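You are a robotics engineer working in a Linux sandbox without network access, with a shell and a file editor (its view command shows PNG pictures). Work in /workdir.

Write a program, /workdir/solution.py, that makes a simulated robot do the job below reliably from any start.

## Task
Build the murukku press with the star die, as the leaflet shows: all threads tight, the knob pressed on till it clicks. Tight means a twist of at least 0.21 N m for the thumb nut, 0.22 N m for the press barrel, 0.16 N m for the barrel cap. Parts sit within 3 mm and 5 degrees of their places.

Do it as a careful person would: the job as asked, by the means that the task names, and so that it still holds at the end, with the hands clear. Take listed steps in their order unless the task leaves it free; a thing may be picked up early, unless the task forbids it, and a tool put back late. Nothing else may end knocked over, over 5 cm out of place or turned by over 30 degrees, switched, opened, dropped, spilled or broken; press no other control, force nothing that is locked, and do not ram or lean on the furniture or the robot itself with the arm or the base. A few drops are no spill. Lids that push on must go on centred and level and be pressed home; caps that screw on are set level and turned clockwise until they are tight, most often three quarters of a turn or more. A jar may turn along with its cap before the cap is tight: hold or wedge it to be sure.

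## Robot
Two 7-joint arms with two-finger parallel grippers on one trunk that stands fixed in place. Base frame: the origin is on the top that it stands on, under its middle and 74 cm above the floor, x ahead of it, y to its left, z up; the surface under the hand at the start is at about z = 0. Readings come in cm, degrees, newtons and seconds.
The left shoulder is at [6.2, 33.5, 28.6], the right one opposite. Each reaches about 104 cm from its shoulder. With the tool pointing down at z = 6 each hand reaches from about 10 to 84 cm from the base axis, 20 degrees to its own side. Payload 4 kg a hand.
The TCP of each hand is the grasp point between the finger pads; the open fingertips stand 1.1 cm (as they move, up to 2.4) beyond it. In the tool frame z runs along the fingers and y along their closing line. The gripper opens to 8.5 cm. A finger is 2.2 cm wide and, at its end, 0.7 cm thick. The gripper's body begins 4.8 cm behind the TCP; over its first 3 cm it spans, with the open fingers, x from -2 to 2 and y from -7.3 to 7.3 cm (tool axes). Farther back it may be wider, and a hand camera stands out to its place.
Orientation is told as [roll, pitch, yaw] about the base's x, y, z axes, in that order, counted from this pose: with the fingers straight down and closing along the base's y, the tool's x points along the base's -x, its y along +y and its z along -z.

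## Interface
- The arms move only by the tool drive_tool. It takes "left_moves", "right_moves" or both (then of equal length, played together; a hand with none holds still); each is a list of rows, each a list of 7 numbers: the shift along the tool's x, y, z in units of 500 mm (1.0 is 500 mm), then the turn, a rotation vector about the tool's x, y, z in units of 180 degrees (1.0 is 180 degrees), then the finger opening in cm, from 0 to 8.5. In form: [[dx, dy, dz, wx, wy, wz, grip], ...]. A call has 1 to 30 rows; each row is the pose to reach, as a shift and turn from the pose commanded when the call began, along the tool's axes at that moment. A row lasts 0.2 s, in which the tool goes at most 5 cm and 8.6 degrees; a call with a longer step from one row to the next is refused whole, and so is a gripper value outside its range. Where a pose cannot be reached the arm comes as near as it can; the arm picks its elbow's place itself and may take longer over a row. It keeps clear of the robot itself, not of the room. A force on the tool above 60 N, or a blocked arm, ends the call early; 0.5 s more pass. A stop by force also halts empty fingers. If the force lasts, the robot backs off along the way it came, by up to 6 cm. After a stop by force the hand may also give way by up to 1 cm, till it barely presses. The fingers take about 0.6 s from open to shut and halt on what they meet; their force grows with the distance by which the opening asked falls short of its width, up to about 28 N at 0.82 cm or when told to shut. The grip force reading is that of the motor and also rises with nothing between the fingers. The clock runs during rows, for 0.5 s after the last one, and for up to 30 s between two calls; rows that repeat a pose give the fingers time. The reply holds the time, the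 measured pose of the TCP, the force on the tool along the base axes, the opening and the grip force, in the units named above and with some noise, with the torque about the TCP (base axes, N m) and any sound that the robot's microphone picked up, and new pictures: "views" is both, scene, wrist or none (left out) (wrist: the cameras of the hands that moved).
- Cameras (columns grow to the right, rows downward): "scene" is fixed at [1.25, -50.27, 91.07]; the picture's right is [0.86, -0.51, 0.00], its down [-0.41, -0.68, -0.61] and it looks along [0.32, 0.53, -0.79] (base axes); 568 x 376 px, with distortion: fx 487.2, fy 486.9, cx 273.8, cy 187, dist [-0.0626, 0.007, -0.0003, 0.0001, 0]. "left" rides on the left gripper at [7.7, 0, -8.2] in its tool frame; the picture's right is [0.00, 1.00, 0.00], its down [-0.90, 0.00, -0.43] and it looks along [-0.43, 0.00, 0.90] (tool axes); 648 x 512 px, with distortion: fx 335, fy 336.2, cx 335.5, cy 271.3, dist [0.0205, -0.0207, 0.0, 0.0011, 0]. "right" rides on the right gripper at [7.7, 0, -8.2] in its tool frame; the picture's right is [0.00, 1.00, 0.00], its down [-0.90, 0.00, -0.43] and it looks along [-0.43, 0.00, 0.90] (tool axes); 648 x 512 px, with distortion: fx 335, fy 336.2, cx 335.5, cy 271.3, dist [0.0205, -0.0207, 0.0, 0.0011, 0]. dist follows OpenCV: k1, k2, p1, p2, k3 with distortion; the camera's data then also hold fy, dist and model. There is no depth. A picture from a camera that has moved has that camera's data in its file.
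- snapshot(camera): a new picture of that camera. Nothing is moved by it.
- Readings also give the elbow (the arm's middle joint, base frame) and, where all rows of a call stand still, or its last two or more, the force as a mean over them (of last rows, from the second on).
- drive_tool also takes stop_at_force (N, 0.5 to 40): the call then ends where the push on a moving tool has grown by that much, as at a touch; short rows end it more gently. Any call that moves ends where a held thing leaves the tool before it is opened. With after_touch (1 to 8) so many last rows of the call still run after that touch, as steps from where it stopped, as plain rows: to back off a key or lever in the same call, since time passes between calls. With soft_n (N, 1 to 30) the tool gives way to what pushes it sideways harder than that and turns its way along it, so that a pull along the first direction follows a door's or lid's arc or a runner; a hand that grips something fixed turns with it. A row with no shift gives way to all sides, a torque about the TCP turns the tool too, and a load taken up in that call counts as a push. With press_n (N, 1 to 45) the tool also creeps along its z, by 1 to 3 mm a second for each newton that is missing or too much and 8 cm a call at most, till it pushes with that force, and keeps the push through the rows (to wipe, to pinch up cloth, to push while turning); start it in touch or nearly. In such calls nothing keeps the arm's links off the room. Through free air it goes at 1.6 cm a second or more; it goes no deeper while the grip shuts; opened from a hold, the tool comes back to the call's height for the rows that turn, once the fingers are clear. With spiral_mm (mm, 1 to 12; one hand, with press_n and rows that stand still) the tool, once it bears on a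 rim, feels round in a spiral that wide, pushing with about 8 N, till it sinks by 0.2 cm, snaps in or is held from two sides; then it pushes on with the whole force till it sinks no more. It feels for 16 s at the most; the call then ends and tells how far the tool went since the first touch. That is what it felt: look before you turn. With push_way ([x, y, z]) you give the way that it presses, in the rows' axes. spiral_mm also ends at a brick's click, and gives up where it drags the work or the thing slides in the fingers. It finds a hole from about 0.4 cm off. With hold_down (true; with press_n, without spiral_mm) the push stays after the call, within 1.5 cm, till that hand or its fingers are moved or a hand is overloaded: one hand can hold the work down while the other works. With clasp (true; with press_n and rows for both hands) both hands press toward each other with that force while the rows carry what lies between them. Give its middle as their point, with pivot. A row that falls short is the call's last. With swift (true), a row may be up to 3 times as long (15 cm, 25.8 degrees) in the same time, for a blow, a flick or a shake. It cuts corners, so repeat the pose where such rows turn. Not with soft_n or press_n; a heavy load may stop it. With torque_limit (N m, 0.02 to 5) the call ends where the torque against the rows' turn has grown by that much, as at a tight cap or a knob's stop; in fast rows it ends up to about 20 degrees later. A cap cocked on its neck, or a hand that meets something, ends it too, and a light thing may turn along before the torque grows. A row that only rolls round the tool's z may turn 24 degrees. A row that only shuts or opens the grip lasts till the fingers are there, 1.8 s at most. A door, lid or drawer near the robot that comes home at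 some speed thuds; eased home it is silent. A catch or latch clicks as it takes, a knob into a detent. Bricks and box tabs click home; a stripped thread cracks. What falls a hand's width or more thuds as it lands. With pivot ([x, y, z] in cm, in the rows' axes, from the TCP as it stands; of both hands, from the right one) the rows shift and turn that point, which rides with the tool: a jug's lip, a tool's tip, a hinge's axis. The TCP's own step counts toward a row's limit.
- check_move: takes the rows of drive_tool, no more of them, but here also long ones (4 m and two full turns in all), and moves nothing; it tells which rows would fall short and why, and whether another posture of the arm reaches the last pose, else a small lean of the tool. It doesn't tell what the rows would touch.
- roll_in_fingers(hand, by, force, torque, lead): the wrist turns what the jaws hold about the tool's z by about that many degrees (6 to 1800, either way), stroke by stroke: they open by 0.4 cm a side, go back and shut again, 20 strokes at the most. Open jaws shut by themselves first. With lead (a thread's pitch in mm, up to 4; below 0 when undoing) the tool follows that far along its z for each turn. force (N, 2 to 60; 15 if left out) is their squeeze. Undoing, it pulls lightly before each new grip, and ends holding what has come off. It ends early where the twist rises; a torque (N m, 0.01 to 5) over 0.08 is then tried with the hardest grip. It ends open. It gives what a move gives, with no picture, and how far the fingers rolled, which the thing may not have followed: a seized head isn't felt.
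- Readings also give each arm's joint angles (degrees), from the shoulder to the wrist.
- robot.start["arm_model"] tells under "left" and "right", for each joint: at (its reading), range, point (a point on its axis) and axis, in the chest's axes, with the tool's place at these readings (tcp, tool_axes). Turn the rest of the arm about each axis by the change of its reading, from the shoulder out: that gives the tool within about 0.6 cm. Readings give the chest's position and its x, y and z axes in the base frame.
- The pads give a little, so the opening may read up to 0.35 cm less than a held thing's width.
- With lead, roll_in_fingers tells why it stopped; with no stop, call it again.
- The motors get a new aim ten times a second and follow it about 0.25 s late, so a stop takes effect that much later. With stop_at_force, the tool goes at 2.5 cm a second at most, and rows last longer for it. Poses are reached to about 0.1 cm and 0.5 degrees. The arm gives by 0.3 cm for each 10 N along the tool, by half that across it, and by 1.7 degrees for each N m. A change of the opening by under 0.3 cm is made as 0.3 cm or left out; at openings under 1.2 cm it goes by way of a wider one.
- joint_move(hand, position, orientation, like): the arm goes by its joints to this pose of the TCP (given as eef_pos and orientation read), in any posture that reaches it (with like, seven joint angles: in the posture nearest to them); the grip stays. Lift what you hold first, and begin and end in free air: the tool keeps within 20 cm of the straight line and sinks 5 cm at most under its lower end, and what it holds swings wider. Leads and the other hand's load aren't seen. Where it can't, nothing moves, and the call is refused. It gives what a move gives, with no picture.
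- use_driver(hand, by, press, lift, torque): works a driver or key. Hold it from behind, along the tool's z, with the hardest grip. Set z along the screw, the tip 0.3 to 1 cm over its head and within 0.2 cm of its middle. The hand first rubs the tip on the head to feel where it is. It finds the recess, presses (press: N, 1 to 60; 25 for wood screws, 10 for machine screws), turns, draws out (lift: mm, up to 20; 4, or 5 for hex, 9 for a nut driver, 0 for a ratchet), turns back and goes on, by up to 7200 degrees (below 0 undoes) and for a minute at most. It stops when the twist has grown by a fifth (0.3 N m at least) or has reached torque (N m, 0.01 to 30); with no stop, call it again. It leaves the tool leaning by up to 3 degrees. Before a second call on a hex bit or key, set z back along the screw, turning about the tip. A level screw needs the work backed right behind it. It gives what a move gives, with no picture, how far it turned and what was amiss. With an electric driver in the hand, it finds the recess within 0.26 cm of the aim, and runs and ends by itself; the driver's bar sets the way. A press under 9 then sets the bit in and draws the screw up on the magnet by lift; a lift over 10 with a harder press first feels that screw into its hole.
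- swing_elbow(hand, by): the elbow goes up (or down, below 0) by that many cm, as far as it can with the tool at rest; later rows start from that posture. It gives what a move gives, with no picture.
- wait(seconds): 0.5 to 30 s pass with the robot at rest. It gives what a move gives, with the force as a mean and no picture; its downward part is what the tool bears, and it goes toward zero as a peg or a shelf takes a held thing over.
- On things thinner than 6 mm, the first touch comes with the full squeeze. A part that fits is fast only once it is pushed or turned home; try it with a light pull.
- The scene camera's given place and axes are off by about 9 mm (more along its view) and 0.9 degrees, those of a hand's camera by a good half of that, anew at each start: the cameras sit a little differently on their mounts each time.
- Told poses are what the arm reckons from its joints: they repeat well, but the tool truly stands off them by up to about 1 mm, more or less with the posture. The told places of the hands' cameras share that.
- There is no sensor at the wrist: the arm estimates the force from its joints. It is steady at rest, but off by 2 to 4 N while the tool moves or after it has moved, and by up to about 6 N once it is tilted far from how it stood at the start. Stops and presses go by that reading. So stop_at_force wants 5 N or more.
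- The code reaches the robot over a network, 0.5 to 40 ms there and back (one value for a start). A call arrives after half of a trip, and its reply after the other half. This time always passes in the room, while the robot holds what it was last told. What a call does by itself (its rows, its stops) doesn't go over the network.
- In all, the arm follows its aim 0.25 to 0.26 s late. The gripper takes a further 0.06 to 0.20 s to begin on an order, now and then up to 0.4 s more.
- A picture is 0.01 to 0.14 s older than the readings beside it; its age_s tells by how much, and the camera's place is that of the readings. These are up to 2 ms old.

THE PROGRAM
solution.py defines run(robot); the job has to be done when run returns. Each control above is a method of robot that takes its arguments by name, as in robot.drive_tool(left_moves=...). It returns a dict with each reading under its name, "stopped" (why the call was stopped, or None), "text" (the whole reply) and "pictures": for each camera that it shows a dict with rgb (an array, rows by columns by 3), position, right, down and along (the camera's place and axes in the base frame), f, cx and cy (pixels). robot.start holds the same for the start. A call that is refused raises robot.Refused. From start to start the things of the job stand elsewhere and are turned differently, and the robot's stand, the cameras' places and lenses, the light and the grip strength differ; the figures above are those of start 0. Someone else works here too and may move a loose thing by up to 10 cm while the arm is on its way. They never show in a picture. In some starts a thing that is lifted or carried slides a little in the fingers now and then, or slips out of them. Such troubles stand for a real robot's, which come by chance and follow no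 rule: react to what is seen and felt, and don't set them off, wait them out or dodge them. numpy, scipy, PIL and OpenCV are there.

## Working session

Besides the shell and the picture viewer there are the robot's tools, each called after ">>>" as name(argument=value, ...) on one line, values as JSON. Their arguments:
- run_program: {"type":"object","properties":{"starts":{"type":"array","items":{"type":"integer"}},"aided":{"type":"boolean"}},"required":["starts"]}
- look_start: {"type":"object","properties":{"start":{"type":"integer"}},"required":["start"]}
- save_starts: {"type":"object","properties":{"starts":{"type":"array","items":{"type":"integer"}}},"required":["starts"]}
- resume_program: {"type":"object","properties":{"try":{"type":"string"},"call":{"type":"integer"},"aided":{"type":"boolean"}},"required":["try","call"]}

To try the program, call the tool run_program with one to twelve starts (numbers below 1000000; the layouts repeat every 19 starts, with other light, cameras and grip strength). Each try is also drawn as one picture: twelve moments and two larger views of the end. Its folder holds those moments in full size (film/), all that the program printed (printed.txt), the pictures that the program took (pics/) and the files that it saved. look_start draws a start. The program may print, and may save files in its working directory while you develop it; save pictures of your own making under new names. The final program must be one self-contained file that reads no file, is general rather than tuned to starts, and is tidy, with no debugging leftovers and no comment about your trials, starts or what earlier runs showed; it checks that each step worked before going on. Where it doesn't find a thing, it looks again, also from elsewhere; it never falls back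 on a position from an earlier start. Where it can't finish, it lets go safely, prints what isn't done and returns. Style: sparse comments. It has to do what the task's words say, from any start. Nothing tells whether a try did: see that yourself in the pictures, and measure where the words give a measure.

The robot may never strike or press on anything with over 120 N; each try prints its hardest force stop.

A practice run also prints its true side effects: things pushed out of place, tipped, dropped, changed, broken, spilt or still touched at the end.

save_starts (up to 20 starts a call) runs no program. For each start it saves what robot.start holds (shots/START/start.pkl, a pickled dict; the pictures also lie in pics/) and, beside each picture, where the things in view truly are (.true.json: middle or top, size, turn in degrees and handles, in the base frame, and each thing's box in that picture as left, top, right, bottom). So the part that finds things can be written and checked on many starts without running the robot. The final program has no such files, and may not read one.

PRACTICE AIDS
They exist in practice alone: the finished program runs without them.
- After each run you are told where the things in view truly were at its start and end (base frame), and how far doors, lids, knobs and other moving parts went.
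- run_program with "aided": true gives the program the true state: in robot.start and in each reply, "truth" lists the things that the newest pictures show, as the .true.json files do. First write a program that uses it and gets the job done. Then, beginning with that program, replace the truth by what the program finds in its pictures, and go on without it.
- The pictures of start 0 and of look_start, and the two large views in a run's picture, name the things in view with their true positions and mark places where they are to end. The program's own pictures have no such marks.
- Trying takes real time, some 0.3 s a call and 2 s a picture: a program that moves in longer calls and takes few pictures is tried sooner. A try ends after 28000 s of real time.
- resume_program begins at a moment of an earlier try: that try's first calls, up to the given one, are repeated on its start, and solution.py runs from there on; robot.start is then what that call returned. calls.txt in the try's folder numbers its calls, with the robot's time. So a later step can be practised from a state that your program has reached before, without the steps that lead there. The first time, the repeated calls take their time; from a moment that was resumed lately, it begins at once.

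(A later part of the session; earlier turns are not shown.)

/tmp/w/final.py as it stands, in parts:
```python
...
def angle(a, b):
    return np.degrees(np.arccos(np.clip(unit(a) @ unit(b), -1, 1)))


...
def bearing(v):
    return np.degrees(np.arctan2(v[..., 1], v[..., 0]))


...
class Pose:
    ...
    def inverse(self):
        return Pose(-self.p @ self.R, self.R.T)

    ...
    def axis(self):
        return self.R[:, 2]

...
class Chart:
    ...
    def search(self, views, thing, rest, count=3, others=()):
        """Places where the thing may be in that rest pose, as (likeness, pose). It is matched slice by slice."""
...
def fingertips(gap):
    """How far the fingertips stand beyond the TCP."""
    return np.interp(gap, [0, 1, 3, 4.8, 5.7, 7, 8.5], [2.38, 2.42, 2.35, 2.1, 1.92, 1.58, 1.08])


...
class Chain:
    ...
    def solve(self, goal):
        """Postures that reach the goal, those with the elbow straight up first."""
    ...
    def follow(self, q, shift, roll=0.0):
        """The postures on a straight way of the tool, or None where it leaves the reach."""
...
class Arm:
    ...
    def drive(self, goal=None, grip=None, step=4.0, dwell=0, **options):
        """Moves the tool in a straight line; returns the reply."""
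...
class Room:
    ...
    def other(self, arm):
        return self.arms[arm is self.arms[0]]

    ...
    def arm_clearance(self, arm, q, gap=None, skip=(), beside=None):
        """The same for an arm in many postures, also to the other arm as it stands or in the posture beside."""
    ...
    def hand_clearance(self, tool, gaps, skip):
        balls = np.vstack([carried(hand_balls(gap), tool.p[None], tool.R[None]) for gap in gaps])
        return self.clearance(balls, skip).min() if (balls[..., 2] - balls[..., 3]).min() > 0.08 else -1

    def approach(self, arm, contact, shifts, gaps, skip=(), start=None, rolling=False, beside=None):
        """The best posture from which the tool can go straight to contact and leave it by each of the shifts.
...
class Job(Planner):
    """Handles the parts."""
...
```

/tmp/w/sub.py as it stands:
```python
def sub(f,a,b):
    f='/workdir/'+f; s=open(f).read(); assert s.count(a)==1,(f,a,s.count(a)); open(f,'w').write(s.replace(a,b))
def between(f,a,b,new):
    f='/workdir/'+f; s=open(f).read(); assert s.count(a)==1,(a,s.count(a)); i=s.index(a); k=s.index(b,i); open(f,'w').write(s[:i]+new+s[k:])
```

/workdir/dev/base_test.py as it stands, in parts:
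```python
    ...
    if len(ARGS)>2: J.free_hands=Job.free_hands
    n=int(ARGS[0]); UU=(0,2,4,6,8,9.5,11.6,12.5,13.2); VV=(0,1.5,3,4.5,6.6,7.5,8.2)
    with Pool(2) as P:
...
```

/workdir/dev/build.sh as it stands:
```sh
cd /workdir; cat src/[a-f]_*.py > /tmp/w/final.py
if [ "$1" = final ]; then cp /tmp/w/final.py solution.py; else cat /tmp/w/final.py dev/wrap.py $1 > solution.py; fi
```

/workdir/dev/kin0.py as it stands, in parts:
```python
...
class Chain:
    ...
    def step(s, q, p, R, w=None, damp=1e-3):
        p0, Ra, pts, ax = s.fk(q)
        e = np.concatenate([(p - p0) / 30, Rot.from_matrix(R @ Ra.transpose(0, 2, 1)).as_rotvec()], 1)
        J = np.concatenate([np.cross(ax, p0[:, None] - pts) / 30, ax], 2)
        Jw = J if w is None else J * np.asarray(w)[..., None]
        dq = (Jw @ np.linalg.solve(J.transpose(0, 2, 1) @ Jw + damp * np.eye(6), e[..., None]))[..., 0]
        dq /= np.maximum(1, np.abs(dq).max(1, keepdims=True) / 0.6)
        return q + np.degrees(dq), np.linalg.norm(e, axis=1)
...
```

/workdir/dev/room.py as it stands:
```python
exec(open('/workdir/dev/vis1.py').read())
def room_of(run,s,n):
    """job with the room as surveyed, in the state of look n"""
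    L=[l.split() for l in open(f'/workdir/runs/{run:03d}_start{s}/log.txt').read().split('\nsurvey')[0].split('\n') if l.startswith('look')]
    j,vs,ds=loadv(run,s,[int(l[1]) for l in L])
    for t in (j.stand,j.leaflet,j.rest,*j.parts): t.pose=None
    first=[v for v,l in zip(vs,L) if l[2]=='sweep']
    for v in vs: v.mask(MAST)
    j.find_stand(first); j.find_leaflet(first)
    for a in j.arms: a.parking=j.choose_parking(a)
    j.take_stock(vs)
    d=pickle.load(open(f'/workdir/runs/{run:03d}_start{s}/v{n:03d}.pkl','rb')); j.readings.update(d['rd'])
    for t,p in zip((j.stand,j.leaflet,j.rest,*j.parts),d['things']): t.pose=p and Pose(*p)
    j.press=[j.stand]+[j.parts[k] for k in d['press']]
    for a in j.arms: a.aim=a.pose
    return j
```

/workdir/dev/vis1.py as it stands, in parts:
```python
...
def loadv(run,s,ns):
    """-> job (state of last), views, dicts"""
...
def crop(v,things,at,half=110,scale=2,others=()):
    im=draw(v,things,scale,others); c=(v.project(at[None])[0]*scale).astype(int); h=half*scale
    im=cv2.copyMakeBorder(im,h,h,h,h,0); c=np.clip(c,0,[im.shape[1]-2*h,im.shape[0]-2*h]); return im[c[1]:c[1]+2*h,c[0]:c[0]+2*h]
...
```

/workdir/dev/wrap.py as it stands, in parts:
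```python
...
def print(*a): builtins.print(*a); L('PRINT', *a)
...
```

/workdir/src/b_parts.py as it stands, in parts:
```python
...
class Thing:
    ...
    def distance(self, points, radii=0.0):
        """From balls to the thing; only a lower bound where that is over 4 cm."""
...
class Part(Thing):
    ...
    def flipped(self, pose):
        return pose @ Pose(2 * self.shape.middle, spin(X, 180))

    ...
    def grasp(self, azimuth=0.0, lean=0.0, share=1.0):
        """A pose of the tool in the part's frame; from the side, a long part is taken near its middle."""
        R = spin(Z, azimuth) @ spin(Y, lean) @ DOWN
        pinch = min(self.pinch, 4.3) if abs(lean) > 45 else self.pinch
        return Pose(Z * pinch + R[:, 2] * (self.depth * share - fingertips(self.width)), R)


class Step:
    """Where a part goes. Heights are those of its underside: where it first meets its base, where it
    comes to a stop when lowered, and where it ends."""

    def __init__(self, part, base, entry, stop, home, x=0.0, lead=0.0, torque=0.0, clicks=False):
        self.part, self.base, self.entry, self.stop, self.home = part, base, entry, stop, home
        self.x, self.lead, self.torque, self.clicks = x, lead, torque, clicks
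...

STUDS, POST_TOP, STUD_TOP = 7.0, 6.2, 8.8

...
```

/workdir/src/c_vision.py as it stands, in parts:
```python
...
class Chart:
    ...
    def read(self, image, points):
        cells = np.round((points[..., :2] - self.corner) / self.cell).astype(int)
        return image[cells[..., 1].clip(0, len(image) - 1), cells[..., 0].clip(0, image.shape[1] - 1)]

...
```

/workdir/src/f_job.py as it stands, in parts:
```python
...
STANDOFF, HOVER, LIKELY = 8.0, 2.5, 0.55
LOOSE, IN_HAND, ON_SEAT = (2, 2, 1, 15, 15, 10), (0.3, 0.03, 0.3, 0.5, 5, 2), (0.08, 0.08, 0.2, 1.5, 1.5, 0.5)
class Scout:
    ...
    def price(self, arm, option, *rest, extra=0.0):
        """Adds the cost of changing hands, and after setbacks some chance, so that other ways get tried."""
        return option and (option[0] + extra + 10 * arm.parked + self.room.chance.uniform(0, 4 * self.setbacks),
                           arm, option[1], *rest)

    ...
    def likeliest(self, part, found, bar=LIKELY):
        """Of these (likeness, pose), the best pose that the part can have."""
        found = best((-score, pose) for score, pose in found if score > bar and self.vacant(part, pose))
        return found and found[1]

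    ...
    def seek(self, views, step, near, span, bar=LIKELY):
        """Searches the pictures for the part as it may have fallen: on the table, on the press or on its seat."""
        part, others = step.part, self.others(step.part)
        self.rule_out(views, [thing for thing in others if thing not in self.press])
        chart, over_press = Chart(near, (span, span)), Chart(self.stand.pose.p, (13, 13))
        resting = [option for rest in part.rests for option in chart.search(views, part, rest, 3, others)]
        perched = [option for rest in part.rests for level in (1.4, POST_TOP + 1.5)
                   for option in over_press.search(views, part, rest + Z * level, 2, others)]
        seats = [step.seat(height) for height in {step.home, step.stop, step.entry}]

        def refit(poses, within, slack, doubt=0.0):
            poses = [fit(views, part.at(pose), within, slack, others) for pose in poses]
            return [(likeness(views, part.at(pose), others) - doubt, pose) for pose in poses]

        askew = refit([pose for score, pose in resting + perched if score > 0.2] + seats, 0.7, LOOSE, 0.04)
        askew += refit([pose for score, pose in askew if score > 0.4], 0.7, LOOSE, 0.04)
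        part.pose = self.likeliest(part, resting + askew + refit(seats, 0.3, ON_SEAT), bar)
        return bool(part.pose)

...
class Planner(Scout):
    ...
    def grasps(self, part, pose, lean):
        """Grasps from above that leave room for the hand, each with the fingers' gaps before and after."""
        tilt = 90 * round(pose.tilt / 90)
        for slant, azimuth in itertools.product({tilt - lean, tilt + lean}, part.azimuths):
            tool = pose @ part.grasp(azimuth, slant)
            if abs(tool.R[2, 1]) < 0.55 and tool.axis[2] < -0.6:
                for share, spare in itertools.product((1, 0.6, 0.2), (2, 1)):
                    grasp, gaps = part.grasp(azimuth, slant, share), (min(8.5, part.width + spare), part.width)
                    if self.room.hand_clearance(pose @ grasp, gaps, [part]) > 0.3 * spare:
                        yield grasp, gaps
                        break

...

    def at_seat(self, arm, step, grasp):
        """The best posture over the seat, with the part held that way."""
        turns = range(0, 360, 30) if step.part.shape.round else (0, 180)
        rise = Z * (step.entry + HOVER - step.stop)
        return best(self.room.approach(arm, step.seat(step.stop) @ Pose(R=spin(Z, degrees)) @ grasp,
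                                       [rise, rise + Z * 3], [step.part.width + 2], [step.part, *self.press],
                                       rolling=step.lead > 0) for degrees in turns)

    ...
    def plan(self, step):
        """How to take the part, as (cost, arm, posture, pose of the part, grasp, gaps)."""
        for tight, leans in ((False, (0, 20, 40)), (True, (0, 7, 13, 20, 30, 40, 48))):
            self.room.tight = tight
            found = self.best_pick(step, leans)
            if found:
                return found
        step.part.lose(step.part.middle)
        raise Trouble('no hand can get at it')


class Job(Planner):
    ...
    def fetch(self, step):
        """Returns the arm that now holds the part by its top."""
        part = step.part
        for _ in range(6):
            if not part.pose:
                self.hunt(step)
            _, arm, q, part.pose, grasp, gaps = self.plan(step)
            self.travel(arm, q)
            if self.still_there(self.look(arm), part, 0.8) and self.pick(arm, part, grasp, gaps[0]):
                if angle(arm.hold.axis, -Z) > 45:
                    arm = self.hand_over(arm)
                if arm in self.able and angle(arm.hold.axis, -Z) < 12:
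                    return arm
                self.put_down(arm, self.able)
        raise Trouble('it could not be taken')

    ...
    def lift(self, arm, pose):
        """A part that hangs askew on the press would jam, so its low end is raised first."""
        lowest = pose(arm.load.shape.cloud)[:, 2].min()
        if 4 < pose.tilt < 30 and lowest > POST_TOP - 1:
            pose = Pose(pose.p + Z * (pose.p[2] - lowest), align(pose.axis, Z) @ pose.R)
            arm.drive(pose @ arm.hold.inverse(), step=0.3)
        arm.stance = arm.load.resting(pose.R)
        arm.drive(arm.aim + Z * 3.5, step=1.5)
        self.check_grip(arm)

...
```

View /workdir/my/a.jpg

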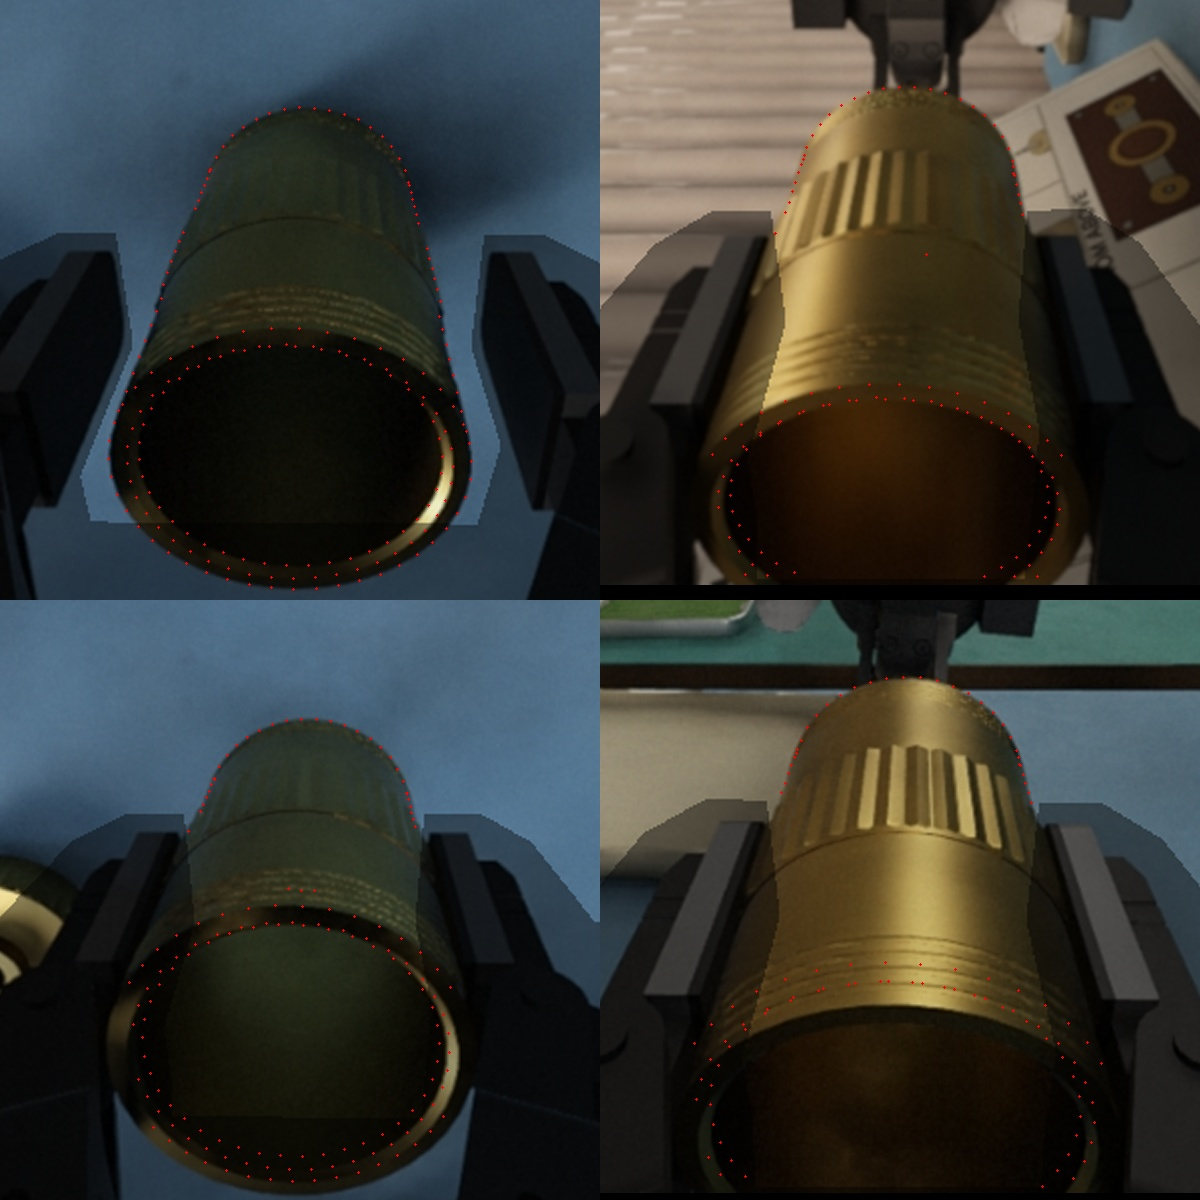

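```bash
cd /workdir; export OMP_NUM_THREADS=1 OPENBLAS_NUM_THREADS=1; python3 - <<'E'
exec(open('dev/vis1.py').read())
j,vs,ds=loadv(28,86,[41,42,43,4,8,9])
ims=[crop(v,[j.stand],np.array([34,-15,2.]),100,2) for v in vs]
cv2.imwrite('my/a.jpg',np.vstack([np.hstack(ims[:3]),np.hstack(ims[3:])]))
E
cat src/c_vision.py
```

```text
# ---------------------------------------------------------------- seeing

CAMERA_MOUNT = np.array([7.7, 0, -8.2])
ON_TABLE = (2, 2, 0.01, 0.01, 0.01, 10)


def ramp(values, low, high):
    return np.clip((values - low) / (high - low), 0, 1)


def colour_maps(rgb):
    """How much each pixel looks like each material, judged against the blue of the table."""
    red, green, blue = cv2.split(np.log(cv2.GaussianBlur(rgb.astype(np.float32), (0, 0), 0.7) + 10))
    warmth, lime = red - blue, green - (red + blue) / 2
    bluish = (blue > 4.2) & (warmth > -0.7) & (warmth < -0.1) & (np.abs(lime - 0.05) < 0.1)
    if bluish.sum() > 2000:
        counts, bins = np.histogram(warmth[bluish], 15, (-0.7, -0.1))
        table = bluish & (np.abs(warmth - bins[counts.argmax()] - 0.02) < 0.06)
        warmth, lime = warmth - np.median(warmth[table]), lime - np.median(lime[table])
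    else:
        warmth, lime = warmth + 0.3, lime - 0.05
    lit = ramp(np.maximum(red, blue), 3.3, 3.7)
    warm, deep, yellow = ramp(warmth, 0.12, 0.3) * lit, ramp(warmth, 0.5, 0.7), ramp(lime, 0.02, 0.07)
    return {'warm': warm, 'brass': warm * yellow, 'pale': warm * (1 - yellow) * (1 - deep),
            'wood': warm * (1 - yellow) * np.maximum(deep, ramp(lime, -0.06, -0.1)),
            'table': ramp(np.abs(warmth) + 2 * np.abs(lime), 0.3, 0.17) * lit}


def finger_outlines(gap):
    """Point sets in the tool frame whose hulls cover the hand where its camera sees it."""
    tip, pad = fingertips(gap), gap / 2
    finger = [(1.15, pad, tip), (1.15, pad + 0.8, tip), (1.15, pad + 1.5, tip - 0.9),
              (1.15, pad + 2, tip - 3.8), (1.15, pad, tip - 3.8)]
    links = [(1.5, pad - 0.3, tip - 3.6), (1.5, pad + 2.3, tip - 3.4), (2, pad + 3.3, tip - 4.8),
             (2, 7.3, -6.5), (2, 1, -6.5)]
    return [np.vstack([np.multiply(points, [side, hand, 1]) for side in (-1, 1)])
            for points in (finger, links) for hand in (-1, 1)] + [
        np.array([(x, y, -4.7) for x in (-2.1, 2.1, 5) for y in (-3, 3)]) - np.outer([0, 0, 0, 0, 1, 1], 3 * Z)]


class View:
    """A picture of a hand's camera, with the place it was taken from."""

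    def __init__(self, picture, arm, balls):
        self.picture, self.arm, self.balls = picture, arm, balls
        self.tool, self.gap = arm.pose, arm.gap
        self.axes = np.column_stack([picture['right'], picture['down'], picture['along']])
        tones = cv2.GaussianBlur(np.log(picture['rgb'].astype(np.float32) + 40), (0, 0), 0.8)
        self.tones = 1.7 * tones - 0.7 * tones.mean(2, keepdims=True)
        self.colours = colour_maps(picture['rgb'])
        self.mask(MAST)

    @property
    def camera(self):
        return Pose(self.tool(CAMERA_MOUNT), self.axes) @ Pose(self.arm.eye[:3], turn(self.arm.eye[3:]))

    def project(self, points):
        seen, lens = self.camera.local(points), self.picture
        x, y = (seen[..., k] / np.maximum(seen[..., 2], 0.2) for k in (0, 1))
        k1, k2, p1, p2, k3 = lens['dist']
        r = np.minimum(x * x + y * y, 2)
        radial = 1 + r * (k1 + r * (k2 + r * k3))
        u = (x * radial + 2 * p1 * x * y + p2 * (r + 2 * x * x)) * lens['f'] + lens['cx']
        v = (y * radial + 2 * p2 * x * y + p1 * (r + 2 * y * y)) * lens['fy'] + lens['cy']
        return np.stack([u, v], -1).clip(-5000, 5000).astype(np.float32)

    def mask(self, things):
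        """Notes for each pixel how far it sees before the robot or one of these things is in the way."""
        corners = unit(np.array([d for d in itertools.product((-1, 0, 1), repeat=3) if any(d)]))
        clouds = ([self.tool(points) for points in finger_outlines(self.gap)]
                  + [ball[:3] + corners * ball[3] * 1.1 for ball in self.balls]
                  + [thing.pose(thing.shape.cloud) for thing in things])
        self.sight, camera = np.full(self.tones.shape[:2], 500, np.float32), self.camera
        for nearest, cloud in sorted(((np.linalg.norm(cloud - camera.p, axis=1).min(), cloud) for cloud in clouds),
                                     key=lambda entry: -entry[0]):
            cloud = cloud[unit(camera.local(cloud))[:, 2] > 0.3]
            if len(cloud) > 2:
                cv2.fillConvexPoly(self.sight, cv2.convexHull(self.project(cloud).astype(np.int32)), nearest - 2)
        self.sight = cv2.erode(self.sight, np.ones((7, 7)), borderValue=0)

    def sample(self, image, pixels):
        flat = pixels.ndim == 2
        values = cv2.remap(image, pixels[None] if flat else pixels, None, cv2.INTER_LINEAR)
        return values[0] if flat else values

    def visible(self, points, things):
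        _, across, ahead = self.tool.local(points).T
        between_pads = (np.abs(across) < self.gap / 2 - 0.2) & (ahead < 6)
        distances = np.where(between_pads, 1, np.linalg.norm(points - self.camera.p, axis=1))
        shown = self.sample(self.sight, self.project(points)) > distances
        rays = points[shown, None] + unit(self.camera.p - points[shown])[:, None] * np.geomspace(0.03, 14, 60)[:, None]
        shown[shown] = ~np.any([thing.shape.holds(thing.pose.local(rays)).any(1) for thing in things], 0)
        return shown

    def edges(self, thing, others, reach):
        """The thing's visible edge points, their normals in the picture, and the nearest steps of colour."""
        points, tangents, outward = thing.shape.edges(thing.pose.local(self.camera.p))
        shown = self.visible(thing.pose(points + outward * 0.04), [thing, *others])
        if shown.sum() < 8:
            return None
        points, tangents = thing.pose(points[shown]), tangents[shown] @ thing.pose.R.T
        pixels = self.project(points)
        normals = unit(self.project(points + tangents * 0.05) - pixels)[:, ::-1] * [1, -1]
        offsets = np.arange(-reach - 1, reach + 1.01, 0.25)
        lines = (pixels[:, None] + normals[:, None] * offsets[:, None]).astype(np.float32)
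        profile = cv2.remap(self.tones, lines, None, cv2.INTER_CUBIC, borderMode=cv2.BORDER_REPLICATE)
        steps, offsets = np.linalg.norm(profile[:, 8:] - profile[:, :-8], axis=2), offsets[4:-4]
        crest = np.pad((steps[:, 1:-1] >= steps[:, 2:]) & (steps[:, 1:-1] >= steps[:, :-2]), ((0, 0), (1, 1)))
        peak = np.argmax(steps * crest * np.exp(-(offsets / reach) ** 2 / 2), 1)
        return points, normals, offsets[peak], ramp(steps[np.arange(len(peak)), peak] * (peak > 0), 0.04, 0.19)


def fit(views, thing, span=0.7, slack=ON_TABLE, others=(), axes=np.eye(3), arms=()):
    """Draws the thing's edges onto those that the pictures show within span of them, and returns its pose.

    slack is how far it may shift and turn along the axes; the cameras of the given arms are set right as well.
    """
    first, pivot = thing.pose, thing.middle
    stiffness = np.concatenate([slack] + [[0.6] * 3 + [0.7] * 3] * len(arms)) ** -2.0
    state = np.concatenate([np.zeros(6)] + [arm.eye for arm in arms])
    for width in span * 0.7 ** np.arange(2 + np.log(span / 0.2) / 0.35):
        rows, misses, weights, reaches = [], [], [], []
        for view in views:
            reach = max(2, round(view.picture['f'] * width / np.linalg.norm(pivot - view.camera.p)))
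            found = view.edges(thing, others, reach)
            if found:
                points, normals, offsets, strength = found
                camera = view.camera
                seen = camera.local(points)
                pull = np.c_[normals, -(normals * seen[:, :2]).sum(1) / seen[:, 2]] * view.picture['f'] / seen[:, 2:]
                push = pull @ camera.R.T
                lever = np.radians(np.cross(points - pivot - axes @ state[:3], push))
                eye = -np.hstack([pull, np.radians(np.cross(seen, pull))])
                rows.append(np.hstack([push @ axes, lever @ axes] + [eye * (arm is view.arm) for arm in arms]))
                misses.append(offsets)
                weights.append(strength)
                reaches.append(np.full(len(offsets), reach))
        if not rows:
            break
        rows, misses, weights, reaches = map(np.concatenate, (rows, misses, weights, reaches))
        step = np.zeros(len(state))
        for _ in range(8):
            weighted = rows.T * weights / (1 + ((misses - rows @ step) * 3 / reaches) ** 2)
            step = np.linalg.solve(weighted @ rows + np.diag(stiffness), weighted @ misses - stiffness * state)
        state = state + step
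        R = turn(axes @ state[3:6])
        thing = thing.at(Pose(pivot + axes @ state[:3] - R @ pivot, R) @ first)
        for arm, eye in zip(arms, state[6:].reshape(-1, 6)):
            arm.eye = eye
    return thing.pose


def likeness(views, thing, others=()):
    """From 0 to 1: how well edges and colour bear out that the thing is there."""
    edges, coloured, area = [], 0, 1
    skin, normals = thing.pose(thing.shape.cloud + thing.shape.normals * 0.05), thing.shape.normals @ thing.pose.R.T
    for view in views:
        found = view.edges(thing, others, 3)
        if found:
            edges += list(found[3] * ramp(np.abs(found[2]), 2, 0.8))
            facing = (unit(view.camera.p - skin) * normals).sum(1) ** 2 * view.visible(skin, [thing, *others])
            coloured += facing @ view.sample(view.colours[thing.colour], view.project(skin))
            area += facing.sum()
    return sum(edges) / (len(edges) + 4) * ramp(coloured / area, 0, 0.5)


class Chart:
    """A grid over the table, on which pictures are laid as seen from above."""

    def __init__(self, middle=(35, 0), half=(50, 70), cell=0.25):
        self.corner, self.cell = np.subtract(middle[:2], half), cell
        xs, ys = (np.arange(0, 2 * size, cell) for size in half)
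        self.points = np.dstack([*np.meshgrid(xs + self.corner[0], ys + self.corner[1]), np.zeros((len(ys), len(xs)))])

    def read(self, image, points):
        cells = np.round((points[..., :2] - self.corner) / self.cell).astype(int)
        return image[cells[..., 1].clip(0, len(image) - 1), cells[..., 0].clip(0, image.shape[1] - 1)]

    def gaps(self, marked):
        """For each cell, how far it is to the nearest marked one."""
        return cv2.distanceTransform((~marked).astype(np.uint8), cv2.DIST_L2, 5).clip(0, 1000) * self.cell

    def layers(self, views, colour, level):
        """What each view shows of that colour at that height, and how well it sees each cell."""
        points, values, weights = self.points + Z * level, [], []
        for view in views:
            pixels = view.project(points)
            values.append(view.sample(view.colours[colour], pixels))
            ways = view.camera.p - points
            distances = np.linalg.norm(ways, axis=-1)
            weights.append((view.sample(view.sight, pixels) > distances) * (ways[..., 2] / distances) ** 4)
        return np.array(values), np.array(weights)

    def peaks(self, images, kernels, turns, count):
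        """The places where the kernels, turned alike, suit their images best, as poses."""
        middle, top, which = ((len(kernels[0]) - 1) / 2,) * 2, -1.0, 0
        for degrees in turns:
            matrix = cv2.getRotationMatrix2D(middle, -degrees, 1)
            response = sum(cv2.filter2D(np.float32(image), -1, cv2.warpAffine(np.float32(kernel), matrix, kernel.shape),
                                        borderType=cv2.BORDER_CONSTANT) for image, kernel in zip(images, kernels))
            which, top = np.where(response > top, degrees, which), np.maximum(response, top)
        for _ in range(count):
            cell = np.unravel_index(top.argmax(), top.shape)
            if top[cell] < 0.15:
                break
            yield Pose(self.points[cell], spin(Z, which[cell]))
            top[apart(self.points, self.points[cell]) < 2.5] = -1

    def search(self, views, thing, rest, count=3, others=()):
        """Places where the thing may be in that rest pose, as (likeness, pose). It is matched slice by slice."""
        points, normals = thing.shape.skin(self.cell * 0.6)
        cloud, normals = rest(points), normals @ rest.R.T
        low, high = cloud[:, 2].min(), cloud[:, 2].max()
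        levels = np.linspace(low, high, 2 * int((high - low) / 1.7) + 3)[1::2]
        half = int((apart(cloud, 0 * X).max() + 1.5) / self.cell)
        disc = cv2.getStructuringElement(cv2.MORPH_ELLIPSE, (3, 3))
        images, insides, arounds = [], [], []
        for level in levels:
            values, weights = self.layers(views, thing.colour, level)
            images.append((values * weights).sum(0) / (weights.sum(0) + 1e-3))
            near = cloud[np.abs(cloud[:, 2] - level) <= (high - low) / len(levels) / 2 + 0.01]
            columns, rows = np.round(near[:, :2] / self.cell).astype(int).T + half
            inside = np.zeros((2 * half + 1,) * 2, np.float32)
            inside[rows, columns] = 1
            insides.append(inside)
            arounds.append(cv2.dilate(inside, disc, iterations=round(1 / self.cell)) - inside)
        kernels = np.array(insides) / np.sum(insides) - 0.85 * np.array(arounds) / np.sum(arounds)
        if thing.shape.round and abs(rest.axis[2]) > 0.99:
            turns = [0]
        else:
            turns = np.arange(0, 360, 4 if half * self.cell > 6.5 else 10)
        found = []
        for place in self.peaks(images, kernels, turns, count):
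            pose = fit(views, thing.at(place @ rest), min(1.1, 0.3 * thing.shape.reach), others=others)
            found.append((likeness(views, thing.at(pose), others), pose))
        return found

    def leaflet(self, views):
        """Finds the leaflet by its foot, where the table shows in front of it and at both ends."""
        values, weights = self.layers(views, 'table', 0.2)
        covered = (1 - (values * (weights > 0)).max(0)) * self.layers(views, 'warm', 0.2)[0].max(0)
        x, y = np.meshgrid(*[np.arange(-int(25 / self.cell), int(25 / self.cell) + 1) * self.cell] * 2)
        behind, within = (x > 0) & (x < 4), np.abs(y) < 21
        areas = behind & within, (x < 0) & (x > -1.5) & within, behind & ~within & (np.abs(y) < 24)
        kernel = sum(share * area / area.sum() for share, area in zip((1, -0.6, -0.4), areas))
        found = []
        for place in self.peaks([covered], [kernel], range(0, 360, 3), 8):
            sheet = Thing(LEAFLET, place @ Pose(Z * 0.2, spin(Y, -LEAFLET_SLOPE)), 'pale')
            pose = fit(views, sheet, 2)
            found.append((likeness(views, sheet.at(pose)), pose))
        return found
```

View /workdir/my/a.jpg

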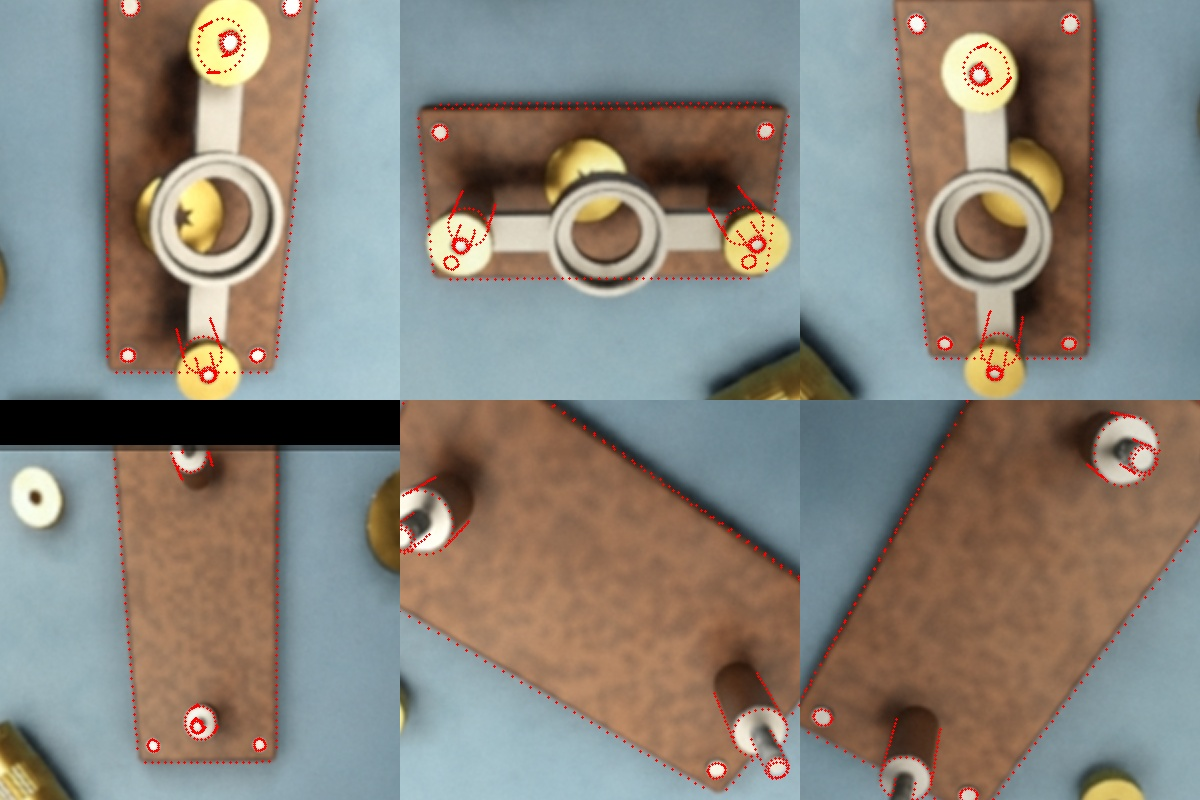

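```bash
cd /workdir; export OMP_NUM_THREADS=1 OPENBLAS_NUM_THREADS=1; rm -rf /tmp/w/src_028; cp -r src /tmp/w/src_028; python3 - <<'E'
exec(open('dev/sub.py').read())
B,F='src/b_parts.py','src/f_job.py'
sub(B,"STUDS, POST_TOP, STUD_TOP = 7.0, 6.2, 8.8","STUDS, FOOT_TOP, POST_TOP, STUD_TOP = 7.0, 1.6, 6.2, 8.8")
sub(B,"""        return Pose(Z * pinch + R[:, 2] * (self.depth * share - fingertips(self.width)), R)
""","""        return Pose(Z * pinch + R[:, 2] * (self.depth * share - fingertips(self.width)), R)

    def by_corners(self, pose, grasp):
        \"\"\"A leaning grasp, shifted so that only the pads' low corners pinch the part and clear what it lies on.\"\"\"
        tool, goal = pose @ grasp, pose(Z * self.pinch)
        corners = tool([(side, 0, fingertips(self.width)) for side in (-1.1, 1.1)])
        goal[2] = max(goal[2] - 0.6, pose(self.shape.cloud)[:, 2].min() + 0.15)
        return pose.inverse() @ (tool + (goal - corners[corners[:, 2].argmin()]))
""")
sub(F,"""        perched = [option for rest in part.rests for level in (1.4, POST_TOP + 1.5)
                   for option in over_press.search(views, part, rest + Z * level, 2, others)]
""","""        on_foot, perched = ([option for rest in part.rests
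                             for option in over_press.search(views, part, rest + Z * level, count, others)]
                            for level, count in ((FOOT_TOP, 4), (POST_TOP + 1.5, 2)))
""")
sub(F,"""        askew = refit([pose for score, pose in resting + perched if score > 0.2] + seats, 0.7, LOOSE, 0.04)
""","""        askew = refit([pose for score, pose in resting + on_foot + perched if score > 0.2] + seats, 0.7, LOOSE, 0.04)
""")
sub(F,"""        part.pose = self.likeliest(part, resting + askew + refit(seats, 0.3, ON_SEAT), bar)
""","""        on_foot = [(score, pose) for score, pose in on_foot
                   if self.stand.distance(pose(part.shape.cloud)).min() < 0.3]
        part.pose = self.likeliest(part, resting + on_foot + askew + refit(seats, 0.3, ON_SEAT), bar)
""")
between(F,"            tool = pose @ part.grasp(azimuth, slant)\n","    def at_seat(",'''            grasps = [part.grasp(azimuth, slant, share) for share in (1, 0.6, 0.2)]
            tool = pose @ grasps[0]
            if abs(tool.R[2, 1]) < 0.55 and tool.axis[2] < -0.4:
                if lean and self.room.tight:
                    grasps.append(part.by_corners(pose, grasps[0]))
                for grasp, spare in itertools.product(grasps, (2, 1)):
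                    gaps = min(8.5, part.width + spare), part.width
                    if self.room.hand_clearance(pose @ grasp, gaps, [part]) > 0.3 * spare:
                        yield grasp, gaps
                        break

    def way_out(self, part, pose, tool):
        """The shift that frees the part: up, or toward the hand if it lies under the yoke."""
        cloud = pose(part.shape.cloud)
        under = (self.yoke in self.press and cloud[:, 2].max() < POST_TOP
                 and self.yoke.distance(cloud * [1, 1, 0] + Z * POST_TOP).min() < 2)
        return tool.axis * [-11, -11, 0] + Z * 2 if under else Z * 4

    def picks(self, part, pose, arms, lean):
        """Ways to take the part, as (cost, arm, posture, pose of the part, grasp, gaps)."""
        poses = [pose] + [part.flipped(pose)] * part.two_way
        for pose in (pose for pose in poses if pose.tilt < 135 or not part.two_way):
            for (grasp, gaps), arm in itertools.product(self.grasps(part, pose, lean), arms):
                tool = pose @ grasp
                shifts = [-tool.axis * STANDOFF, self.way_out(part, pose, tool)]
                option = self.room.approach(arm, tool, shifts, gaps, [part])
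                if option:
                    yield self.price(arm, option, pose, grasp, gaps, extra=30 * abs(tool.R[2, 1]))

''')
sub(F,"(0, 7, 13, 20, 30, 40, 48)","(0, 7, 13, 20, 30, 40, 48, 56, 64)")
sub(F,"if angle(arm.hold.axis, -Z) > 45:","if arm.stance.tilt > 45:")
sub(F,"arm.drive(arm.aim + Z * 3.5, step=1.5)","arm.drive(arm.aim + 0.9 * self.way_out(arm.load, pose, arm.aim), step=1.5)")
E
cat dev/sub.py; diff /tmp/w/src_028/f_job.py src/f_job.py | head -100
sed -i 's/1.4\*on/1.6*on/; s/UU=(0,2,4,6,8,9.5,11.6,12.5,13.2); VV=(0,1.5,3,4.5,6.6,7.5,8.2)/UU=(0,1.7,3.4,6,8.8); VV=(0,1.5,3,4.5)/' dev/base_test.py
time timeout 570 python3 dev/base_test.py 10 "[(3,0),(3,1),(1,0),(1,1),(1,2),(6,0),(6,2),(7,0),(7,1),(7,2)]" 2>&1 | tail -20
```

```text
def sub(f,a,b):
    f='/workdir/'+f; s=open(f).read(); assert s.count(a)==1,(f,a,s.count(a)); open(f,'w').write(s.replace(a,b))
def between(f,a,b,new):
    f='/workdir/'+f; s=open(f).read(); assert s.count(a)==1,(a,s.count(a)); i=s.index(a); k=s.index(b,i); open(f,'w').write(s[:i]+new+s[k:])
230,231c230,232
<         perched = [option for rest in part.rests for level in (1.4, POST_TOP + 1.5)
<                    for option in over_press.search(views, part, rest + Z * level, 2, others)]
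---
>         on_foot, perched = ([option for rest in part.rests
>                              for option in over_press.search(views, part, rest + Z * level, count, others)]
>                             for level, count in ((FOOT_TOP, 4), (POST_TOP + 1.5, 2)))
238c239
<         askew = refit([pose for score, pose in resting + perched if score > 0.2] + seats, 0.7, LOOSE, 0.04)
---
>         askew = refit([pose for score, pose in resting + on_foot + perched if score > 0.2] + seats, 0.7, LOOSE, 0.04)
240c241,243
<         part.pose = self.likeliest(part, resting + askew + refit(seats, 0.3, ON_SEAT), bar)
---
>         on_foot = [(score, pose) for score, pose in on_foot
>                    if self.stand.distance(pose(part.shape.cloud)).min() < 0.3]
>         part.pose = self.likeliest(part, resting + on_foot + askew + refit(seats, 0.3, ON_SEAT), bar)
266,269c269,275
<             tool = pose @ part.grasp(azimuth, slant)
<             if abs(tool.R[2, 1]) < 0.55 and tool.axis[2] < -0.6:
<                 for share, spare in itertools.product((1, 0.6, 0.2), (2, 1)):
<                     grasp, gaps = part.grasp(azimuth, slant, share), (min(8.5, part.width + spare), part.width)
---
>             grasps = [part.grasp(azimuth, slant, share) for share in (1, 0.6, 0.2)]
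>             tool = pose @ grasps[0]
>             if abs(tool.R[2, 1]) < 0.55 and tool.axis[2] < -0.4:
>                 if lean and self.room.tight:
>                     grasps.append(part.by_corners(pose, grasps[0]))
>                 for grasp, spare in itertools.product(grasps, (2, 1)):
>                     gaps = min(8.5, part.width + spare), part.width
273a280,286
>     def way_out(self, part, pose, tool):
>         """The shift that frees the part: up, or toward the hand if it lies under the yoke."""
>         cloud = pose(part.shape.cloud)
>         under = (self.yoke in self.press and cloud[:, 2].max() < POST_TOP
>                  and self.yoke.distance(cloud * [1, 1, 0] + Z * POST_TOP).min() < 2)
>         return tool.axis * [-11, -11, 0] + Z * 2 if under else Z * 4
> 
280c293,294
<                 option = self.room.approach(arm, tool, [-tool.axis * STANDOFF, Z * 4], gaps, [part])
---
>                 shifts = [-tool.axis * STANDOFF, self.way_out(part, pose, tool)]
>                 option = self.room.approach(arm, tool, shifts, gaps, [part])
390c404
<         for tight, leans in ((False, (0, 20, 40)), (True, (0, 7, 13, 20, 30, 40, 48))):
---
>         for tight, leans in ((False, (0, 20, 40)), (True, (0, 7, 13, 20, 30, 40, 48, 56, 64))):
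411c425
<                 if angle(arm.hold.axis, -Z) > 45:
---
>                 if arm.stance.tilt > 45:
439c453
<         arm.drive(arm.aim + Z * 3.5, step=1.5)
---
>         arm.drive(arm.aim + 0.9 * self.way_out(arm.load, pose, arm.aim), step=1.5)
3 0 .X.   | ...   | ...   | .... 
3 1 X   . |   X   |  XX.  | X... 
1 0 .X.   | ...   | ....  | .... 
1 1 XXX   | X.X X | X.X.  | .... 
1 2 .X.   | ...   | ....  | .... 
6 0 .X    | ...   | ...   | ... .
6 2 .X    | ...   | ...   | .... 
7 0 XX.   | .X.   | ....  | .... 
7 1 XXX   | X.X   | X.X . | .....
7 2 ...   | ...   | ....  | .... 
real	9m5.022s
user	16m39.711s
sys	0m0.185s
```

```bash
cd /workdir; cat dev/mkresume.py; grep -n -E " 80[0-9]\.| 79[0-9]\." runs/028_start86/calls.txt | cut -c1-150; ls shots
```

```text
"""python3 dev/mkresume.py START DONE > /tmp/w/shim.py : survey again, first DONE steps count as built"""
import pickle,sys,numpy as np,json
st=pickle.load(open(f'/workdir/shots/{sys.argv[1]}/start.pkl','rb'))
print('MODEL =',json.loads(json.dumps(st['arm_model'],default=lambda a:np.array(a).tolist())))
print(f'''
_survey = Job.survey
def survey(self):
    for arm in self.arms:
        arm.grip = arm.gap
        if arm.gap < 8.2: self.withdraw(arm, arm.gap + 1, 12)
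    self.find_parts = lambda views: None
    _survey(self)
    del self.find_parts
    for step in self.steps[:{sys.argv[2]}]:
        step.part.pose = step.seat(step.home); step.fastened = step.fastens; self.press.append(step.part)
Job.survey = survey
_ts = Job.take_stock
def take_stock(self, views):
    self.stand.pose = fit(views, self.stand, 1.5, arms=self.arms); self.screen(views)
    all_ = self.parts; self.parts = all_[{sys.argv[2]}+1:]; Job.find_parts(self, views); self.parts = all_
    self.map_table(views)
Job.take_stock = take_stock
_run2 = run
def run(robot):
    robot.start['arm_model'] = MODEL
    _run2(robot)
''')
189:189 792.4 s drive_tool
190:190 793.4 s wait
191:191 793.4 s snapshot
192:192 795.3 s drive_tool
193:193 796.4 s drive_tool
194:194 798.1 s joint_move
195:195 799.2 s joint_move
196:196 800.6 s joint_move
197:197 802.6 s wait
198:198 803.7 s drive_tool
199:199 805.4 s drive_tool
200:200 806.5 s drive_tool
201:201 808.3 s joint_move
202:202 809.3 s wait
203:203 809.3 s snapshot
0
1
10
11
12
13
14
15
16
17
18
2
3
4
5
55
57
6
69
7
8
9
```

>>> save_starts(starts=[86])

```text
shots/86: start.pkl, pics/000_scene.true.json, pics/000_right.true.json, pics/000_left.true.json
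```

```bash
cd /workdir; python3 dev/mkresume.py 86 3 > /tmp/w/shim.py; cat >> /tmp/w/shim.py <<'E'
_m2 = Job.mount
def mount(self, step):
    if step.part.name == 'barrel': raise SystemExit('dev stop')
    _m2(self, step)
Job.mount = mount
E
bash dev/build.sh /tmp/w/shim.py
```

```text
(no output)
```

>>> resume_program(try="028_start86", call=200, aided=true)

```text
start 86: the program ran to its end; ended at 1342 s after 130 calls; force stops 0; side effects: none; picture: runs/030_start86/film.png
truly, at the start (base frame, cm): press yoke middle [21.5, 3.5, 1.1], turned -76.0 degrees; star die middle [42.3, 1.3, 2.9], turned -90.0 degrees; plunger middle [37.6, -43.1, 6.1], turned 44.0 degrees; thumb nut middle [24.0, -9.2, 0.8], turned -67.0 degrees; thumb nut middle [26.7, 16.3, 0.8], turned 34.0 degrees; press barrel middle [20.3, -26.4, 2.4], turned -57.0 degrees; barrel cap middle [47.6, -10.6, 1.1], turned 168.0 degrees; plunger knob middle [37.7, -34.2, 2.0], turned -115.0 degrees; noodle die middle [42.4, 9.3, 2.9], turned -90.0 degrees; press leaflet middle [64.7, -19.5, 13.3], turned -88.0 degrees; die rest middle [42.4, 5.3, 1.3], turned -90.0 degrees; murukku tray middle [50.0, -65.0, 1.1], turned -2.0 degrees; dough basin middle [50.0, 35.0, 4.1], turned -90.0 degrees
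truly, at the end (base frame, cm): press yoke middle [34.0, -15.0, 7.3], turned -90.0 degrees; star die middle [35.1, -14.1, 1.9], turned -90.0 degrees; plunger middle [37.6, -43.1, 6.1], turned 44.0 degrees; thumb nut middle [34.0, -22.0, 8.1], turned -102.0 degrees; thumb nut middle [34.0, -8.0, 8.1], turned -43.0 degrees; press barrel middle [20.3, -26.4, 2.4], turned -57.0 degrees; barrel cap middle [47.6, -10.6, 1.1], turned 168.0 degrees; plunger knob middle [37.7, -34.2, 2.0], turned -115.0 degrees
star die: no hand can get at it
star die: no hand can get at it
star die: no hand can get at it
star die: no hand can get at it
star die: no hand can get at it
star die: no hand can get at it
star die: no hand can get at it
star die: no hand can get at it
star die: no hand can get at it
Stopped: the star die could not be handled. Not fitted: star die, barrel, plunger, cap, knob.
```

```bash
cd /workdir; export OMP_NUM_THREADS=1 OPENBLAS_NUM_THREADS=1; grep -E "^(seek|survey|look)" runs/030_start86/log.txt | cut -c1-200 | head -30; cat > /tmp/w/t1.py <<'E'
exec(open('/workdir/dev/room.py').read())
j=room_of(28,86,43); p=j.die; p.pose=Pose([35.1,-14.1,1.6]); st=j.steps[3]
j.room.tight=True
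for lean in (20,30,40,48,56,64):
    G=list(j.grasps(p,p.pose,lean)); P=list(j.picks(p,p.pose,j.arms,lean))
    print(lean,[(round(bearing((p.pose@g).axis)),int((p.pose@g).R[2,0]>0),gp[0]) for g,gp in G],len(P))
    for g,gp in G:
        tool=p.pose@g
        if tool.R[2,0]<0: continue
        for arm in j.arms:
            qs=arm.chain.solve(tool); out=[]
            for q in qs:
                ways=[arm.chain.follow(q,s) for s in (-tool.axis*8,j.way_out(p,p.pose,tool))]
                out.append('x' if any(w is None for w in ways) else round(float(j.room.arm_clearance(arm,np.vstack(ways),gp[0],[p],j.room.other(arm).parking).min()),1))
            if qs: print('   ',round(bearing(tool.axis)),arm.side,out)
E
python3 /tmp/w/t1.py
```

```text
look 1 sweep []
look 2 sweep []
look 3 sweep []
look 4 sweep []
look 5 sweep []
look 6 sweep []
look 7 survey []
look 8 survey []
look 9 survey []
look 10 survey []
look 11 survey []
look 12 survey []
survey [ 33.99 -15.05  -0.  ] [ -0.   0. -90.] [('yoke', None), ('thumb nut', None), ('thumb nut', None), ('star die', None)] [42.34  5.3   0.  ] [ -0.   0. -90.] [ 55.92 -20.01   0.2 ] [  2. -61.   4
look 13 peer [([35.1, -14.1, 1.9], 0)]
look 14 peer [([35.1, -14.1, 1.9], 0)]
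look 15 peer [([35.1, -14.1, 1.9], 0)]
seek True [ 35.03 -14.1    1.86] 0 0.8
look 16 peer [([35.1, -14.1, 1.9], 0)]
look 17 peer [([35.1, -14.1, 1.9], 0)]
look 18 peer [([35.1, -14.1, 1.9], 0)]
seek True [ 35.01 -14.1    1.86] 0 0.89
look 19 peer [([35.1, -14.1, 1.9], 0)]
look 20 peer [([35.1, -14.1, 1.9], 0)]
look 21 peer [([35.1, -14.1, 1.9], 0)]
seek True [ 35.04 -14.13   1.86] 0 0.81
look 22 peer [([35.1, -14.1, 1.9], 0)]
look 23 peer [([35.1, -14.1, 1.9], 0)]
look 24 peer [([35.1, -14.1, 1.9], 0)]
seek True [ 35.06 -14.11   1.86] 0 0.83
look 25 peer [([35.1, -14.1, 1.9], 0)]
20 [] 0
30 [] 0
40 [] 0
48 [(180, 0, 5.72), (180, 1, 5.72)] 0
    180 left ['x', 'x', 'x', 'x']
    180 right [-3.9, -3.9, -3.9, 'x']
56 [(180, 1, 5.72), (-165, 1, 5.72), (165, 1, 5.72)] 0
    180 right [-5.6, -5.6, 'x']
    -165 left ['x', 'x', 'x', 'x']
    -165 right ['x', 'x', 'x']
    165 right [-5.9, -6.0, -6.0]
64 [(165, 1, 5.72)] 0
    165 right ['x', -6.0, 'x']
```

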